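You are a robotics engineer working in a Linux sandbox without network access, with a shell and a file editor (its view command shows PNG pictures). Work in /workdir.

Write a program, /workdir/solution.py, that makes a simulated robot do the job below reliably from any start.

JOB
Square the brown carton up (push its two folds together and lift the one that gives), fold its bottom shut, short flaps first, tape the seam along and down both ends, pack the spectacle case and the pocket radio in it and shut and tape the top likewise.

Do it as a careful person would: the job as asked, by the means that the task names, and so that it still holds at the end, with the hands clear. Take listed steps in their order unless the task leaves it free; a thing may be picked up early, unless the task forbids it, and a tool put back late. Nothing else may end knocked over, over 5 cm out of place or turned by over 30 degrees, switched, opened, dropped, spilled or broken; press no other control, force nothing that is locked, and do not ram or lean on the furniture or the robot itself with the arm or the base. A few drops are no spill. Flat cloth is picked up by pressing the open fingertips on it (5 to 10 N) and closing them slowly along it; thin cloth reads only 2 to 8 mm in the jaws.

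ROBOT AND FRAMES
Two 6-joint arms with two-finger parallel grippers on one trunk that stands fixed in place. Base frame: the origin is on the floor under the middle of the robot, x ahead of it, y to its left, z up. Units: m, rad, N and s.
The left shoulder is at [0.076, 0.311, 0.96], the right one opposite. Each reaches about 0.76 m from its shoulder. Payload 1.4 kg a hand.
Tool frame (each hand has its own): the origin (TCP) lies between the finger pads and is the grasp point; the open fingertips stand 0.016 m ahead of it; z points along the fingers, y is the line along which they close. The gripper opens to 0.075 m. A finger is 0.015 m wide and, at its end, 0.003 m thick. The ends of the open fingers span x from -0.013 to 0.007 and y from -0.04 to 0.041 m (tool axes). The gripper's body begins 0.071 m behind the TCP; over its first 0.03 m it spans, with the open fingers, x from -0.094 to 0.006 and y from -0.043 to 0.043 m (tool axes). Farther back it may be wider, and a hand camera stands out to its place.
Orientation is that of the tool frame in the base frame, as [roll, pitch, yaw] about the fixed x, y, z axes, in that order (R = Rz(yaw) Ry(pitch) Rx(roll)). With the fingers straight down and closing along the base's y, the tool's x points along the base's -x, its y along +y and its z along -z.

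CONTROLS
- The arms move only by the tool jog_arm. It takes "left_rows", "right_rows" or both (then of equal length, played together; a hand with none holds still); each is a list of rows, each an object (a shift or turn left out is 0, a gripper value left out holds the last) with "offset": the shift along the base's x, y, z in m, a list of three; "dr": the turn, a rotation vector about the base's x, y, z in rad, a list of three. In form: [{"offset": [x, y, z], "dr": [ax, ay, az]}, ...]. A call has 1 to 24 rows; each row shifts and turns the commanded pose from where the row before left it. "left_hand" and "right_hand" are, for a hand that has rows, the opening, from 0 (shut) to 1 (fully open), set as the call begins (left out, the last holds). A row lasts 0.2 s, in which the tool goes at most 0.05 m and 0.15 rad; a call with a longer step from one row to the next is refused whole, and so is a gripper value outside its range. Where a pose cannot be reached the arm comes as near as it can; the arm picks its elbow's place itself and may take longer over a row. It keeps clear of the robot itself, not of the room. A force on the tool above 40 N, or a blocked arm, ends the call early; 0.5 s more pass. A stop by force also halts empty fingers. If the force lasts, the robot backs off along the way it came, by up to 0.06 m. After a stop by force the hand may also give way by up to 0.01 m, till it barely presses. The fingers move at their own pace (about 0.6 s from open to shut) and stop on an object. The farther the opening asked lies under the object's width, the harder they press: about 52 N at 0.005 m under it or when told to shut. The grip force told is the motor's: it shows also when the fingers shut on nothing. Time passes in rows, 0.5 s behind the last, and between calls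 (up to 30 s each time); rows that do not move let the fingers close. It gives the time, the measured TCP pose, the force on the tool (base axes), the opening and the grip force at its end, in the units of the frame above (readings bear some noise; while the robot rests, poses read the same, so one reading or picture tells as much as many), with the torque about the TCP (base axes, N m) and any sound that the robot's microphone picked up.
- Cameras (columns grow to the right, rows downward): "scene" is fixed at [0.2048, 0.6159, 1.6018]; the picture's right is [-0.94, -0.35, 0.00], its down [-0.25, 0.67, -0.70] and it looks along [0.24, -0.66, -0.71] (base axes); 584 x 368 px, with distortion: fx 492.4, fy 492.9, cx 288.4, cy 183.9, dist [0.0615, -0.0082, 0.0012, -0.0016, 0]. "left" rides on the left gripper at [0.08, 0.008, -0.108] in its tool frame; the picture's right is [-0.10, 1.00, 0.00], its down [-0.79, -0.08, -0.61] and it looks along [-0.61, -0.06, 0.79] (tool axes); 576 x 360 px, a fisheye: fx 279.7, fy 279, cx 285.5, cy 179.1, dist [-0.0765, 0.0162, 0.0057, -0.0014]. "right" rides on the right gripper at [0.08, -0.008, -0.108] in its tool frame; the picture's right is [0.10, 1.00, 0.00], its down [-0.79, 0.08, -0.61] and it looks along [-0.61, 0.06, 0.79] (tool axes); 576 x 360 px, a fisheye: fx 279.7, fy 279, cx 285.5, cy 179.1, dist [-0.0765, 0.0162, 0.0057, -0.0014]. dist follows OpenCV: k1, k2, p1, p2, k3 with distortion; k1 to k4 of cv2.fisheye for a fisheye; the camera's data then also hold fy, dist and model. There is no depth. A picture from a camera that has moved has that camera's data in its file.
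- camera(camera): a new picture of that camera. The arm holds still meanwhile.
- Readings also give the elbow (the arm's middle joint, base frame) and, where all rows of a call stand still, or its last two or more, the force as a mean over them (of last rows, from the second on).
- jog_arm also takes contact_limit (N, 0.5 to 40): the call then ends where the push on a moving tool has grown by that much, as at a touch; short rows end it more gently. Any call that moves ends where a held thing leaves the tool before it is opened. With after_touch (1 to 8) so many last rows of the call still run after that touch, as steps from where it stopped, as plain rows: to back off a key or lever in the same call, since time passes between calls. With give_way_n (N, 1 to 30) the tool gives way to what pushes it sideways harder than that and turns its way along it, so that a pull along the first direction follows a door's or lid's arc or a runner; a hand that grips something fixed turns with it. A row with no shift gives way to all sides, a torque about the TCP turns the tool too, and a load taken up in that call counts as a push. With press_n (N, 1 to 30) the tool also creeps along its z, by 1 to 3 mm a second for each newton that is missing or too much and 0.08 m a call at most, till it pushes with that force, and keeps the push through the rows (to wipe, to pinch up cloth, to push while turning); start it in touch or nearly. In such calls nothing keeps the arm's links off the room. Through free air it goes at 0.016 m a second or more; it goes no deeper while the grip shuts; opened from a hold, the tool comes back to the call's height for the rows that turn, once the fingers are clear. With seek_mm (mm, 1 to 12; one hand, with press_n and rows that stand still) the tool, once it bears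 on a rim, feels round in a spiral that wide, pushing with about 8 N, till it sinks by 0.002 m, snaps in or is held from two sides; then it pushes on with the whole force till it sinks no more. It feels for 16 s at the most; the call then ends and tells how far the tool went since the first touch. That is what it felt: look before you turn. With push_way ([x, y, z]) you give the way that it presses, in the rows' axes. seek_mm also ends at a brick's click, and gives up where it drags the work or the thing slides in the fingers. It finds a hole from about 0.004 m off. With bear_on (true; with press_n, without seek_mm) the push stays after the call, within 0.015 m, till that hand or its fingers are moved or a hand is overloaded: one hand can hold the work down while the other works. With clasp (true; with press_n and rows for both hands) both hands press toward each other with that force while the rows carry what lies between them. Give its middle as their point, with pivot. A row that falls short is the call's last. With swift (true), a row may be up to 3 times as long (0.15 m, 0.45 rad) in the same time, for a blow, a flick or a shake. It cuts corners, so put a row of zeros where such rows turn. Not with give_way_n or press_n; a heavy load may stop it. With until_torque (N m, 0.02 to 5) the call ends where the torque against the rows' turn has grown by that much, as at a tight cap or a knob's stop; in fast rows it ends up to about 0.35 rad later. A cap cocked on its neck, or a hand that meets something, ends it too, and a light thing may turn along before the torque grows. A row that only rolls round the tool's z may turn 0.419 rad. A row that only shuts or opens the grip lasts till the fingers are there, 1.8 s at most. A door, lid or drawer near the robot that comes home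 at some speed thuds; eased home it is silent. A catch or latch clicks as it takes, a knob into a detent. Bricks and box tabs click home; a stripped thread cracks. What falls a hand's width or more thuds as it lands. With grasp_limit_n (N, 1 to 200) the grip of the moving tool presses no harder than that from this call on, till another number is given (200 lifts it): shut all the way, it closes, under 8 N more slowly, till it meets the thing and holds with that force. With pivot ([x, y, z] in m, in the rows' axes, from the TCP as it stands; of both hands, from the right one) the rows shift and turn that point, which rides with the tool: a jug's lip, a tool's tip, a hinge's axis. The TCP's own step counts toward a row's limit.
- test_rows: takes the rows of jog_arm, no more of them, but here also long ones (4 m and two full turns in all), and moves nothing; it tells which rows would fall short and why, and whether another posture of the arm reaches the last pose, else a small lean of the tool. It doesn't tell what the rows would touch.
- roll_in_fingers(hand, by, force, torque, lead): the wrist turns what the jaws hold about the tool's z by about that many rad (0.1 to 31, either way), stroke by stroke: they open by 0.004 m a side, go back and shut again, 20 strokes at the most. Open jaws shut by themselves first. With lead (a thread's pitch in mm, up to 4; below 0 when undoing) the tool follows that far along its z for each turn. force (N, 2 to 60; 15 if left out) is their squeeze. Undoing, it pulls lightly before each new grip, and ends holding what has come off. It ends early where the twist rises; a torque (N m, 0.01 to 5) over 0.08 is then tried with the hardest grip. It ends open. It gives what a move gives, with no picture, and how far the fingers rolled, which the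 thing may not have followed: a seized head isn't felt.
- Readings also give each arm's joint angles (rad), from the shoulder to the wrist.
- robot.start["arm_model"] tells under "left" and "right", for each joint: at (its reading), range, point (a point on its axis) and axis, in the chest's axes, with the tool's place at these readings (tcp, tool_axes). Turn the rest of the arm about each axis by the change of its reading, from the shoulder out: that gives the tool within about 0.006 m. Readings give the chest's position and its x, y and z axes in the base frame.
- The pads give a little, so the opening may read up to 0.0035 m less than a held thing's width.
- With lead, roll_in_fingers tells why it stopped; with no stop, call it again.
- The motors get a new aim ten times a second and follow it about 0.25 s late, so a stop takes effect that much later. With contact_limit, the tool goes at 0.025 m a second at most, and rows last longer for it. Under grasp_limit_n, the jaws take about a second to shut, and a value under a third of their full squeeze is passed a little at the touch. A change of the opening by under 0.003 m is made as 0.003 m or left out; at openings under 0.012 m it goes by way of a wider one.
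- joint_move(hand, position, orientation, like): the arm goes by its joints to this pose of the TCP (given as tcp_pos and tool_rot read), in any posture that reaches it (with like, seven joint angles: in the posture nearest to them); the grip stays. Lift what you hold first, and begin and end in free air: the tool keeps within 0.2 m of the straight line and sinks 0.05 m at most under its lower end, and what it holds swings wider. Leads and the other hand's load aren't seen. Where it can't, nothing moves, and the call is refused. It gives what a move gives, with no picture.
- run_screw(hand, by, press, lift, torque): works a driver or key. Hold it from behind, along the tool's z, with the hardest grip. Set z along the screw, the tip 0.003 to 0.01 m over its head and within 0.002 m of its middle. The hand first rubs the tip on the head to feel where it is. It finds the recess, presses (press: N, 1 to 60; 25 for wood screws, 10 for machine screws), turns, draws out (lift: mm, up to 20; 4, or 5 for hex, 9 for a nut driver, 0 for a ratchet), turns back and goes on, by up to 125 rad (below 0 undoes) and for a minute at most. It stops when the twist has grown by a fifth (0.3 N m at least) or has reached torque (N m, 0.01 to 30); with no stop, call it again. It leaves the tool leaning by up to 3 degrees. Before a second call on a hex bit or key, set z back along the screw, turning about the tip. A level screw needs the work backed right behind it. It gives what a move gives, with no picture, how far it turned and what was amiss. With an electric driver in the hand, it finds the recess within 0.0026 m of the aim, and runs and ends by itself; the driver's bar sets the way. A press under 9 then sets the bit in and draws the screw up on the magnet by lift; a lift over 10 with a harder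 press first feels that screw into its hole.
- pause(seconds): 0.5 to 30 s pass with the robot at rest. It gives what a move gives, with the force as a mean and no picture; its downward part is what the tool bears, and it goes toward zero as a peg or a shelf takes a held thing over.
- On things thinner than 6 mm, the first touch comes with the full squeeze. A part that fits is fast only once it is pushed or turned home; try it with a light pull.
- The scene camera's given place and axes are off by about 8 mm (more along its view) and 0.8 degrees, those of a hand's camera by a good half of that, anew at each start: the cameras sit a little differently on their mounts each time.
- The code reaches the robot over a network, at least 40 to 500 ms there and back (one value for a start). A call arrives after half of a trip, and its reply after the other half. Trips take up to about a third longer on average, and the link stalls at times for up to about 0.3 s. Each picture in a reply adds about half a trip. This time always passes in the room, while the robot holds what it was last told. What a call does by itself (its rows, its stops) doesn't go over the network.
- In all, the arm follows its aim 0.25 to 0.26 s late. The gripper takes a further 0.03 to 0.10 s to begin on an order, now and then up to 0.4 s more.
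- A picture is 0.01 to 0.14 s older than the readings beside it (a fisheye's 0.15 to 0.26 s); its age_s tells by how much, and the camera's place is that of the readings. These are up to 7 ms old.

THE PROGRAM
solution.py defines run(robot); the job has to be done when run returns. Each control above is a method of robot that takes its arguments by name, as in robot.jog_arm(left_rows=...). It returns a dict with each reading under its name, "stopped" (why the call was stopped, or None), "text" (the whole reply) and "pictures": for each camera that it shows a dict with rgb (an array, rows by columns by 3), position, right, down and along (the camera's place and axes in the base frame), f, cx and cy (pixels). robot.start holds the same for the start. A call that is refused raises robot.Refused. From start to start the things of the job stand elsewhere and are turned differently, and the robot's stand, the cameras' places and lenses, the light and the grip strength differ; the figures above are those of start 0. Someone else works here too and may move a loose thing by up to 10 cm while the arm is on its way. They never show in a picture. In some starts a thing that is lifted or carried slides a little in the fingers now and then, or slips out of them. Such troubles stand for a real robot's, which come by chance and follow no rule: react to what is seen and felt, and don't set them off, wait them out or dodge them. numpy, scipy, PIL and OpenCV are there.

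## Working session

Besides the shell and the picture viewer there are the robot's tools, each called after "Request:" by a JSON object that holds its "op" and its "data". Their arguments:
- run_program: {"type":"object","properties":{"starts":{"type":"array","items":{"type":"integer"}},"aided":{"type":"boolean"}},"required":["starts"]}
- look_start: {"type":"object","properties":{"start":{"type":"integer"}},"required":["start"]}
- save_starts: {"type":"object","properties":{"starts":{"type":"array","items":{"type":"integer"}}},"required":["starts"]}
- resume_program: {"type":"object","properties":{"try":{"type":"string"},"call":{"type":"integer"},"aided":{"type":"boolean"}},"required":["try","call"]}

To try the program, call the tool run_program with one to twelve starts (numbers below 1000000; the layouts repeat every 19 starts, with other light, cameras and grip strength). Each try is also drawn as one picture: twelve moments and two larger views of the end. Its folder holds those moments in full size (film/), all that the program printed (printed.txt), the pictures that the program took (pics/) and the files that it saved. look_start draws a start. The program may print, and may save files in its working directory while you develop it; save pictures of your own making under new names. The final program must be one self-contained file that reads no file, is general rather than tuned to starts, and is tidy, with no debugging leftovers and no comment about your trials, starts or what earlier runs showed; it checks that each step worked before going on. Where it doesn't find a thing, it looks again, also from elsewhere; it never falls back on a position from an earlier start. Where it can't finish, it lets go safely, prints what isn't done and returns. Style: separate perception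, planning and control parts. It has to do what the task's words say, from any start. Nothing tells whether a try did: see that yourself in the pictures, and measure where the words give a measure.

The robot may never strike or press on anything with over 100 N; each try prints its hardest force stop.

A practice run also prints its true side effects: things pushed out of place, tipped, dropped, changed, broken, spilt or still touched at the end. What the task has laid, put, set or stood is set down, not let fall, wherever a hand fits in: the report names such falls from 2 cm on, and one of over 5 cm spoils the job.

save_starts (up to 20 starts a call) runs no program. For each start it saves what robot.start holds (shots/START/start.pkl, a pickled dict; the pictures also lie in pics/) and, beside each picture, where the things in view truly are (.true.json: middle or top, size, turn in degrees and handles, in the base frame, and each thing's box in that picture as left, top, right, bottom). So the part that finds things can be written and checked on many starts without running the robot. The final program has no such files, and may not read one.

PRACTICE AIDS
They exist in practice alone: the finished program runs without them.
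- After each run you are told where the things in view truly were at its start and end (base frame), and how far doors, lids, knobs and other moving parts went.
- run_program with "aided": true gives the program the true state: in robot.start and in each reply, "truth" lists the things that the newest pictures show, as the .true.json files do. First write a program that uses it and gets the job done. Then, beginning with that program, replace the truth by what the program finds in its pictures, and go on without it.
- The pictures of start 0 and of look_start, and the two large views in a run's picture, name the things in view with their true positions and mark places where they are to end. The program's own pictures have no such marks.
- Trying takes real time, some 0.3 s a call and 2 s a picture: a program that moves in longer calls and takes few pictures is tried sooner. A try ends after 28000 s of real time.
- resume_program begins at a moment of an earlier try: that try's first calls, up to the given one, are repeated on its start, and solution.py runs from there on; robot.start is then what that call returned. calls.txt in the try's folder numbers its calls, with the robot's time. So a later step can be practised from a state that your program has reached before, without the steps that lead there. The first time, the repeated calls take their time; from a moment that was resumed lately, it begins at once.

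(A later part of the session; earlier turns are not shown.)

```bash
cd /workdir; ls; wc -l dev/src/*
```

```text
__pycache__
dev
pics
runs
shots
solution.py
start0
   142 dev/src/1_geometry.py
   104 dev/src/2_robot.py
   310 dev/src/3_things.py
   321 dev/src/4_perception.py
   561 dev/src/5_planning.py
   239 dev/src/6_control.py
   502 dev/src/7_skills.py
   161 dev/src/8_job.py
  2340 total
```

```bash
cd /workdir/dev; cat src/1_geometry* src/2_robot* src/3_things*
```

```text
"""Squares up a flat carton, tapes its bottom shut, packs it and tapes its top shut, with two arms.

Lengths are in metres, forces in newtons; angles are in degrees unless they belong to a joint or a rotation vector.
The parts, in order: geometry, the robot's model, the things' models, perception, planning, control, skills, the job.
"""
from collections import namedtuple
from dataclasses import dataclass, field, replace

import cv2
import numpy as np
from scipy.spatial.transform import Rotation


class Trouble(Exception):
    """A step did not come out as it should."""


class Halted(Trouble):
    """The robot ended a move early."""


# ======================================================================================================================
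# Geometry
# ======================================================================================================================
UP = np.array([0.0, 0.0, 1.0])
ZERO = np.zeros(3)
TABLE = 0.735
Box = namedtuple('Box', 'centre axes half')


def norm(v):
    return np.linalg.norm(v, axis=-1)


def unit(v):
    return np.asarray(v, float) / (norm(v)[..., None] + 1e-12)


def cos(degrees):
    return np.cos(np.radians(degrees))


def sin(degrees):
    return np.sin(np.radians(degrees))


def wrap(degrees, period=360):
    return (degrees + period / 2) % period - period / 2


def heading(degrees):
    return np.array([cos(degrees), sin(degrees), 0.0])


def bearing(v):
    return np.degrees(np.arctan2(v[1], v[0]))


def about(axis, radians):
    """Rotation matrices about the x (0), y (1) or z (2) axis."""
    radians = np.asarray(radians, float)
    i, j = (axis + 1) % 3, (axis + 2) % 3
    m = np.zeros(radians.shape + (3, 3))
    m[..., axis, axis] = 1
    m[..., i, i] = m[..., j, j] = np.cos(radians)
    m[..., j, i] = np.sin(radians)
    m[..., i, j] = -m[..., j, i]
    return m


def yawed(degrees):
    return about(2, np.radians(degrees))


def turned(vector):
    """Rotation matrices of rotation vectors."""
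    vector = np.array(vector, float)
    return Rotation.from_rotvec(vector.reshape(-1, 3)).as_matrix().reshape(vector.shape + (3,))


def turn_between(a, b):
    return Rotation.from_matrix(b @ np.swapaxes(a, -1, -2)).as_rotvec()


def frame(z, x):
    """The axes whose z is given and whose x is as near to the given one as can be."""
    z = unit(z)
    y = unit(np.cross(z, x))
    return np.stack([np.cross(y, z), y, z], -1)


def tool(yaw, tilt, roll=0):
    """Tool axes: fingers down, then rolled about themselves and swung out by tilt toward the heading yaw."""
    return yawed(yaw) @ about(1, -np.radians(tilt)) @ yawed(roll) @ np.diag([-1.0, 1.0, -1.0])


def span(low, high):
    return Box(np.add(low, high) / 2, np.eye(3), np.subtract(high, low) / 2)


def placed(boxes, origin, axes):
    return [Box(origin + axes @ b.centre, axes @ b.axes, b.half) for b in boxes]


def box_distance(points, boxes):
    """Signed distance from each point to the nearest box."""
    nearest = np.full(points.shape[:-1], 9.0)
    for box in boxes:
        d = np.abs((points - box.centre) @ box.axes) - box.half
        nearest = np.minimum(nearest, norm(np.maximum(d, 0)) + np.minimum(d.max(-1), 0))
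    return nearest


def plan_distance(a, b):
    """How far two boxes lie apart as seen from above; below 0 by how much they overlap."""
    ways = np.vstack([a.axes.T, b.axes.T]) * [1, 1, 0]
    ways = unit(ways[norm(ways) > 0.5])
    return (np.abs(ways @ (a.centre - b.centre)) - np.abs(ways @ a.axes) @ a.half - np.abs(ways @ b.axes) @ b.half).max()


def sphere_distance(points, spheres):
    """Distance from each point to the nearest sphere; a sphere is a row x, y, z, radius."""
    centres = spheres[:, :3]
    squares = (points ** 2).sum(-1)[..., None] - 2 * points @ centres.T + (centres ** 2).sum(-1)
    return (np.sqrt(np.maximum(squares, 0)) - spheres[:, 3]).min(-1)


def maximise(score, start, spread, count=64, rounds=8):
    """Cross-entropy search; score takes rows of parameters. Gives the best score and its parameters."""
    rng = np.random.default_rng(0)
    mean, spread = np.array(start, float), np.array(spread, float)
    best = (-np.inf, mean)
    for _ in range(rounds):
        trials = mean + spread * rng.normal(size=(count, len(mean)))
        trials[0] = best[1]
        scores = score(trials)
        elite = np.argsort(-scores)[:count // 8]
        best = (scores[elite[0]], trials[elite[0]])
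        mean, spread = trials[elite].mean(0), 0.7 * trials[elite].std(0) + 0.3 * spread
    return best


# ======================================================================================================================
# The robot's model
# ======================================================================================================================
HANDS = ('left', 'right')
OTHER = {'left': 'right', 'right': 'left'}
SIDES = {'left': -1, 'right': 1}
OPEN = 0.075
TIP = np.array([-0.003, 0.0, 0.016])
TRUNK = span((-0.3, -0.42, 0), (0.15, 0.42, 0.89))


class Arm:
    """Joints: a yaw, three pitches, the wrist's yaw and its roll. At zero the upper arm stands, the rest is level."""
    LOW = np.array([-2.58, -1.536, -1.25, -1.536, -1.5, -2.06])
    HIGH = np.array([2.58, 2.06, 1.483, 1.536, 1.5, 2.06])
    STIFFNESS = np.array([80.0, 80.0, 80.0, 10.0, 10.0, 10.0])
    SHOULDER, UPPER, FORE, WRIST = 0.02, 0.264, np.array([0.245, 0.0, 0.06]), 0.074
    FLANGE = np.array([[0.0, 0.0, 1.0], [0.0, 1.0, 0.0], [-1.0, 0.0, 0.0]])
    TCP = np.array([0.044, 0.0, 0.1663])
    LINK_RADII = np.array([0.036, 0.04, 0.04, 0.045, 0.05])

    def __init__(self, base):
        self.base = np.array(base)

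    def chain(self, q):
        """The TCP, the tool's axes, and a point and the direction of each joint's axis."""
        plane = about(2, q[..., 0])
        upper, fore, link = (plane @ about(1, q[..., 1:k].sum(-1)) for k in (2, 3, 4))
        shoulder = self.base + self.SHOULDER * plane[..., 0]
        elbow = shoulder + self.UPPER * upper[..., 2]
        wrist = elbow + fore @ self.FORE
        flange = wrist + self.WRIST * link[..., 0]
        axes = link @ about(2, q[..., 4]) @ about(0, q[..., 5]) @ self.FLANGE
        points = np.stack([0 * shoulder + self.base, shoulder, elbow, wrist, flange, flange], -2)
        ways = np.stack([plane[..., 2], plane[..., 1], plane[..., 1], plane[..., 1], link[..., 2], axes[..., 2]], -2)
        return flange + axes @ self.TCP, axes, points, ways

    def pose(self, q):
        return self.chain(q)[:2]

    def solve(self, tcp, axes):
        """The joint angles for a pose, and by how much they stay within their ranges."""
        flange = tcp - axes @ self.TCP - self.base
        yaw = np.arctan2(flange[..., 1], flange[..., 0])
        m = about(2, -yaw) @ axes @ self.FLANGE.T
        pitch = np.arctan2(-m[..., 2, 0], m[..., 0, 0])
        out = norm(flange[..., :2]) - self.SHOULDER - self.WRIST * np.cos(pitch)
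        up = flange[..., 2] + self.WRIST * np.sin(pitch)
        a, b, c = self.UPPER, norm(self.FORE), np.hypot(out, up)
        bend = np.arccos(np.clip((c * c - a * a - b * b) / (2 * a * b), -1, 1))
        shoulder = np.arctan2(out, up) - np.arctan2(b * np.sin(bend), a + b * np.cos(bend))
        elbow = bend - np.pi / 2 + np.arctan2(self.FORE[2], self.FORE[0])
        q = np.stack([yaw, shoulder, elbow, wrap(pitch - shoulder - elbow, 2 * np.pi),
                      np.arcsin(np.clip(m[..., 1, 0], -1, 1)), np.arctan2(-m[..., 1, 2], m[..., 1, 1])], -1)
        return q, np.minimum(np.minimum(q - self.LOW, self.HIGH - q).min(-1), 10 * (a + b - c))

    def lead(self, q, at, force):
        """How far the joints' aims must lie ahead of q for the tool's point `at` to push with a force."""
        tcp, axes, points, ways = self.chain(q)
        return np.cross(ways, (tcp + axes @ at)[..., None, :] - points) @ force / self.STIFFNESS

    def spheres(self, q, hand):
        """Spheres round the hand (given in its own frame) and the links, in the base frame."""
        tcp, axes, points, ways = self.chain(q)
        elbow, wrist = points[..., 2, :], points[..., 3, :]
        motor = points[..., 4, :] + 0.055 * ways[..., 4, :]
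        links = np.stack([motor] + [wrist + (elbow - wrist) * t for t in np.linspace(0, 1, 4)], -2)
        centres = np.concatenate([tcp[..., None, :] + hand[:, :3] @ np.swapaxes(axes, -1, -2), links], -2)
        radii = np.broadcast_to(np.r_[hand[:, 3], self.LINK_RADII][:, None], centres.shape[:-1] + (1,))
        return np.concatenate([centres, radii], -1)


ARMS = {'left': Arm((0.06, 0.3, 0.96)), 'right': Arm((0.06, -0.3, 0.96))}


def read_pose(reading, hand):
    return np.array(reading[hand + '_tcp_pos']), Rotation.from_euler('xyz', reading[hand + '_tool_rot']).as_matrix()


def read_joints(reading, hand):
    return ARMS[hand].solve(*read_pose(reading, hand))[0]


def hand_spheres(gap):
    """Spheres that fill the wedge-shaped fingers, the gripper's body and the camera on its stalk."""
    fingers = ((0.0, (-0.022, 0.003), 0.002, 0.003), (-0.02, (-0.043, -0.02, 0.002), 0.005, 0.005),
               (-0.04, (-0.065, -0.035, 0.0), 0.009, 0.008), (-0.058, (-0.083, -0.045, -0.007), 0.015, 0.014))
    spheres = [(x, side * (gap / 2 + y), z, r) for z, xs, y, r in fingers for x in xs for side in (-1, 1)]
    spheres += [(x, y, -0.085, 0.016) for x in (-0.08, -0.045, -0.008) for y in (-0.033, 0, 0.033)]
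    spheres += [(-0.044, 0, z, 0.034) for z in (-0.12, -0.15, -0.18)]
    return np.array(spheres + [(0.09, 0, -0.118, 0.018), (0.06, 0, -0.12, 0.008), (0.03, 0, -0.12, 0.008)])


def tip_toward(axes, way):
    """The point of the shut fingertips that first meets a surface lying in that direction."""
    return TIP + np.array([0.005, 0.002, 0]) * np.clip(way @ axes / 0.25, -1, 1)


def camera_mount(hand):
    """The hand camera's place and its axes (right, down, along) in the tool frame."""
    side = SIDES[hand]
    return np.array([0.08, -0.008 * side, -0.108]), frame([-0.61, 0.06 * side, 0.79], [0.1 * side, 1, 0])


# ======================================================================================================================
# The things' models
# ======================================================================================================================
CARD = 0.0033
HALF_LENGTH, HALF_WIDTH, HALF_HEIGHT, FLAP = 0.11, 0.075, 0.0456, 0.0764
END, SIDE, RIM = HALF_LENGTH + CARD, HALF_WIDTH + CARD, HALF_HEIGHT + CARD
LEFT, RIGHT, NEAR, FAR = range(4)
OUTWARD = np.array([(-1.0, 0, 0), (1.0, 0, 0), (0, -1.0, 0), (0, 1.0, 0)])
HINGE_HEIGHT = np.array([0.0416, 0.0416, HALF_HEIGHT, HALF_HEIGHT])


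@dataclass(frozen=True)
class Thing:
    """Something on the table. It is made of boxes (`parts`) with rounded edges and shows in one `colour`.

    `leeway` is how far each of its parameters may be off. `probes` are points in its own level frame, each set with
    the colour that it shows.
    """
    x: float
    y: float
    yaw: float

    rounding = 0.0
    leeway = (0.05, 0.05, 20.0)

    @property
    def place(self):
        return np.array([self.x, self.y, 0.0])

    @property
    def along(self):
        return heading(self.yaw)

    @property
    def across(self):
        return heading(self.yaw + 90)

    @property
    def axes(self):
        return yawed(self.yaw)

    def at(self, place, yaw):
        return replace(self, x=place[0], y=place[1], yaw=yaw)

    def toward(self, other, share):
        return self.at(self.place + share * (other.place - self.place), self.yaw + share * (other.yaw - self.yaw))

    def apart(self, other):
        """How far the other lies from this one, a degree of turn counting as two millimetres."""
        return np.hypot(norm(other.place - self.place), 0.002 * (other.yaw - self.yaw))

    def varied(self, by):
        return replace(self, x=self.x + by[0], y=self.y + by[1], yaw=self.yaw + by[2])

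    def hull(self):
        return self.parts()


def lattice(xs, ys, z):
    return np.array([(x, y, z) for x in xs for y in ys])


def ring(half_x, half_y, z):
    return np.vstack([lattice(np.linspace(-half_x, half_x, 7), (-half_y, half_y), z),
                      lattice((-half_x, half_x), np.linspace(-half_y, half_y, 6)[1:-1], z)])


@dataclass(frozen=True)
class Carton(Thing):
    """The carton, standing or lying on a long wall with one mouth toward the robot.

    Its x axis runs along it to the right, its z axis out of the upper (or near) mouth. `corner` is the angle between
    its walls, `flaps` are the angles by which the flaps of that mouth are folded in, `shut` tells of the other mouth.
    """
    lying: bool = True
    corner: float = 90.0
    flaps: tuple = (0.0, 0.0, 0.0, 0.0)
    shut: bool = False

    name, colour = 'carton', 'brown'

    @property
    def leeway(self):
        corner = 0.1 if self.shut else 12.0 if self.lying and self.corner > 6 else 2.0
        return (0.05, 0.05, 20.0, corner) + (1.0 if self.lying else 10.0,) * 4

    def varied(self, by):
        return replace(super().varied(by), corner=self.corner + by[3], flaps=tuple(np.add(self.flaps, by[4:])))

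    def probes(self):
        corners = lattice((-0.85, 0, 0.85), (-0.88, 0, 0.88), 0)
        return [(np.vstack([b.centre + corners * b.half @ b.axes.T for b in self.at(ZERO, 0).parts()]), 'brown')]

    @property
    def axes(self):
        return yawed(self.yaw) @ about(0, np.pi / 2 * self.lying)

    @property
    def depth(self):
        """From the middle to the lower (or far) end."""
        return RIM if self.shut else HALF_HEIGHT + FLAP

    @property
    def centre(self):
        standing = CARD + HALF_WIDTH * sin(self.corner) if self.lying else self.depth
        return self.place + (TABLE + standing) * UP

    @property
    def top(self):
        return self.centre + RIM * UP

    def folded(self, angles):
        """The carton with some of its flaps, given by wall, at other angles."""
        return replace(self, flaps=tuple(angles.get(wall, angle) for wall, angle in enumerate(self.flaps)))

    def hinge(self, wall):
        """The middle of a wall's inner face and that face's outward normal, in the carton's own frame."""
        slant = np.array([cos(self.corner), sin(self.corner), 0.0])
        if wall in (NEAR, FAR):
            return OUTWARD[wall][1] * HALF_WIDTH * slant, OUTWARD[wall]
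        return OUTWARD[wall] * HALF_LENGTH, OUTWARD[wall][0] * np.cross(slant, UP)

    def flap(self, wall, angle, mouth=1):
        """A flap's hinge, its direction from there and its outer face's normal, in the carton's own frame."""
        middle, out = self.hinge(wall)
        way = mouth * UP * cos(angle) - out * sin(angle)
        return middle + mouth * HINGE_HEIGHT[wall] * UP, way, out * cos(angle) + mouth * UP * sin(angle)

    def on_flap(self, wall, angle, reach, side=0.0):
        """A point on a flap's outer face, `reach` from the hinge and `side` along it, and the face's normal."""
        hinge, way, normal = self.flap(wall, angle)
        point = hinge + reach * way + CARD * normal + side * np.array([wall >= NEAR, wall < NEAR, 0])
        return self.centre + self.axes @ point, self.axes @ normal

    def own_parts(self):
        """For each wall: the wall, its upper flap and its lower one."""
        boxes = []
        for wall in range(4):
            middle, out = self.hinge(wall)
            half = HALF_WIDTH if wall < NEAR else HALF_LENGTH
            boxes.append(Box(middle + out * CARD / 2, frame(out, UP), np.array([HINGE_HEIGHT[wall], half, CARD / 2])))
            for mouth, angle in ((1, self.flaps[wall]), (-1, 90 * self.shut)):
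                hinge, way, normal = self.flap(wall, angle, mouth)
                boxes.append(Box(hinge + way * FLAP / 2 + normal * CARD / 2, frame(normal, way),
                                 np.array([FLAP / 2, half - 0.002, CARD / 2])))
        return boxes

    def parts(self):
        return placed(self.own_parts(), self.centre, self.axes)

    def hull(self):
        rise = HALF_HEIGHT + CARD + FLAP * max(cos(min(self.flaps)), 0)
        half = np.array([END + HALF_WIDTH * abs(cos(self.corner)), HALF_WIDTH * sin(self.corner) + CARD,
                         (rise + self.depth) / 2])
        return placed([Box((rise - self.depth) / 2 * UP, np.eye(3), half)], self.centre, self.axes)


@dataclass(frozen=True)
class Item(Thing):
    """A block-shaped thing that stands on a surface at height `base`; its x axis is its long one."""
    base: float = TABLE + 0.004
    lean: float = 0.0

    WEIGHT, MASS_CENTRE = 1.2, ZERO

    @property
    def centre(self):
        return self.place + (self.base + self.half[2]) * UP

    @property
    def axes(self):
        return yawed(self.yaw) @ about(0, np.radians(self.lean))

    @classmethod
    def own_spheres(cls):
        length, width, height = cls.half
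        radius = min(width, height)
        corners = np.vstack([lattice(np.linspace(-1, 1, 4), (-1, 1), z) for z in (-1, 1)]) * np.subtract(cls.half, radius)
        return np.unique(np.column_stack([corners, np.full(len(corners), radius)]), axis=0)

    @classmethod
    def own_parts(cls):
        return [Box(ZERO, np.eye(3), np.array(cls.half))]

    def parts(self):
        return placed(self.own_parts(), self.centre, self.axes)

    def probes(self):
        top = lattice(np.linspace(-0.88, 0.88, 9), (-0.6, 0, 0.6), 2) * self.half
        return [(top + (self.base - 0.4 * self.rounding) * UP, self.colour)]


class Case(Item):
    name, colour, half, rounding, width = 'spectacle case', 'red', (0.075, 0.026, 0.018), 0.0115, 0.052


class Radio(Item):
    name, colour, half, rounding, width = 'pocket radio', 'blue', (0.05, 0.015, 0.0285), 0.004, 0.03


class Tray(Thing):
    name = 'tray'

    def parts(self):
        return [Box(self.place + (TABLE + 0.007) * UP, yawed(self.yaw), np.array([0.11, 0.08, 0.007]))]

    def probes(self):
        return [(ring(0.103, 0.073, TABLE + 0.01), 'dark'), (ring(0.123, 0.093, TABLE + 0.005), 'table')]


class Leaflet(Thing):
    """The folded sheet that stands behind the work like a tent; its origin is the middle of its front foot."""
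    name = 'leaflet'

    def parts(self):
        face = Box(np.array([0, 0.052, TABLE + 0.131]), about(0, np.radians(-20)), np.array([0.21, 0.004, 0.141]))
        return placed([face, span((-0.21, 0.09, TABLE), (0.21, 0.193, TABLE + 0.265))], self.place, yawed(self.yaw))

    def probes(self):
        def on_face(xs, rises):
            return np.array([(x, 0.364 * rise, TABLE + rise) for x in xs for rise in rises])

        margin = [on_face(np.linspace(-0.2, 0.2, 11), [0.008]), on_face((-0.202, 0.202), np.linspace(0.03, 0.24, 6))]
        drawings = on_face(np.add.outer((-0.145, -0.045, 0.055, 0.155), (-0.01, 0.01)).ravel(), (0.055, 0.07, 0.16, 0.175))
        beside = [lattice(np.linspace(-0.2, 0.2, 11), [-0.015], TABLE), lattice((-0.23, 0.23), (0, 0.04, 0.08), TABLE)]
        return [(np.vstack(margin), 'paper'), (drawings, 'brown'), (np.vstack(beside), 'worktop')]


class Gun(Thing):
    """The tape gun on its side. Its origin is where it is gripped, its x axis runs along the handle to the roller."""
    name, colour, rounding, width = 'tape gun', 'bright', 0.001, 0.022

    HEIGHT, WEIGHT = 0.021, 5.0
    ROLL, ROLL_RADIUS = np.array([0.111, 0.027, 0.009]), 0.053
    ROLLER, ROLLER_RADIUS = np.array([0.216, -0.032, 0.008]), 0.012
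    MASS_CENTRE = np.array([0.085, 0.018, 0.008])
    HANDLE = span((-0.079, -0.011, -0.007), (0.043, 0.011, 0.023))
    RUN = Box(np.array([0.184, 0.003, 0.008]), yawed(-62), np.array([0.054, 0.0012, 0.024]))

    @property
    def centre(self):
        return self.place + (TABLE + self.HEIGHT) * UP

    @classmethod
    def own_parts(cls):
        """The handle, the tape's run to the roller, and the roll as a twelve-sided prism."""
        half = np.array([cls.ROLL_RADIUS * 0.983, cls.ROLL_RADIUS * 0.263 + 0.002, 0.026])
        return [cls.HANDLE, cls.RUN] + [Box(cls.ROLL, yawed(a), half) for a in range(0, 180, 30)]

    @classmethod
    def own_spheres(cls):
        spheres = [(x, 0, z, 0.014) for x in (-0.068, -0.035, 0, 0.035) for z in (-0.004, 0.02)]
        spheres += [(*(cls.ROLL + 0.028 * heading(a)), 0.031) for a in range(0, 360, 60)]
        nose = ((0.216, -0.032), (0.193, -0.012), (0.17, -0.002))
        return np.array(spheres + [(x, y, z, 0.013) for x, y in nose for z in (-0.009, 0.025)])

    def parts(self):
        return placed(self.own_parts(), self.centre, self.axes)

    def probes(self):
        top = self.ROLL + (TABLE + self.HEIGHT + 0.026) * UP
        circle = np.array([heading(a) for a in range(0, 360, 30)])
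        handle = lattice(np.linspace(-0.072, 0.036, 8), (-0.005, 0.005), TABLE + self.HEIGHT + 0.018)
        return [(np.vstack([handle, top + 0.022 * circle]), 'red'), (top + 0.044 * circle, 'brown')]

    def hull(self):
        body = [self.HANDLE, Box(self.ROLL, np.eye(3), np.array([0.05, 0.05, 0.029])),
                span((0.14, -0.044, -0.021), (0.228, 0.01, 0.035))]
        return placed(body, self.centre, self.axes)


class Held:
    """A kind of thing between fingers that close along its y axis. It can slide there, and pivot about that axis."""
    leeway = (0.015, 0.004, 0.008, 1.5, 10.0, 1.5)

    def __init__(self, kind, centre, axes):
        self.kind, self.centre, self.axes = kind, centre, axes
        self.colour, self.rounding = kind.colour, kind.rounding

    def varied(self, by):
        return Held(self.kind, self.centre + self.axes @ by[:3], self.axes @ turned(np.radians(by[3:])))

    def parts(self):
        return placed(self.kind.own_parts(), self.centre, self.axes)


class World:
    """What is known of the table: the things on it by name, the x of its front edge, and the places to be kept free.

    After a move that may have failed, a thing has other states in which it may be, until it is seen again.
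    """

    def __init__(self):
        self.things, self.otherwise, self.front, self.reserved = {}, {}, None, []

    @property
    def carton(self):
        return self.things[Carton.name]

    def put(self, thing, *otherwise):
        self.things[thing.name], self.otherwise[thing.name] = thing, otherwise

    def obstacles(self, *without):
        return [box for name, thing in self.things.items() if name not in without for box in thing.hull()]

    def surroundings(self, *without):
        """All obstacles but the carton."""
        return self.obstacles(Carton.name, *without)
```

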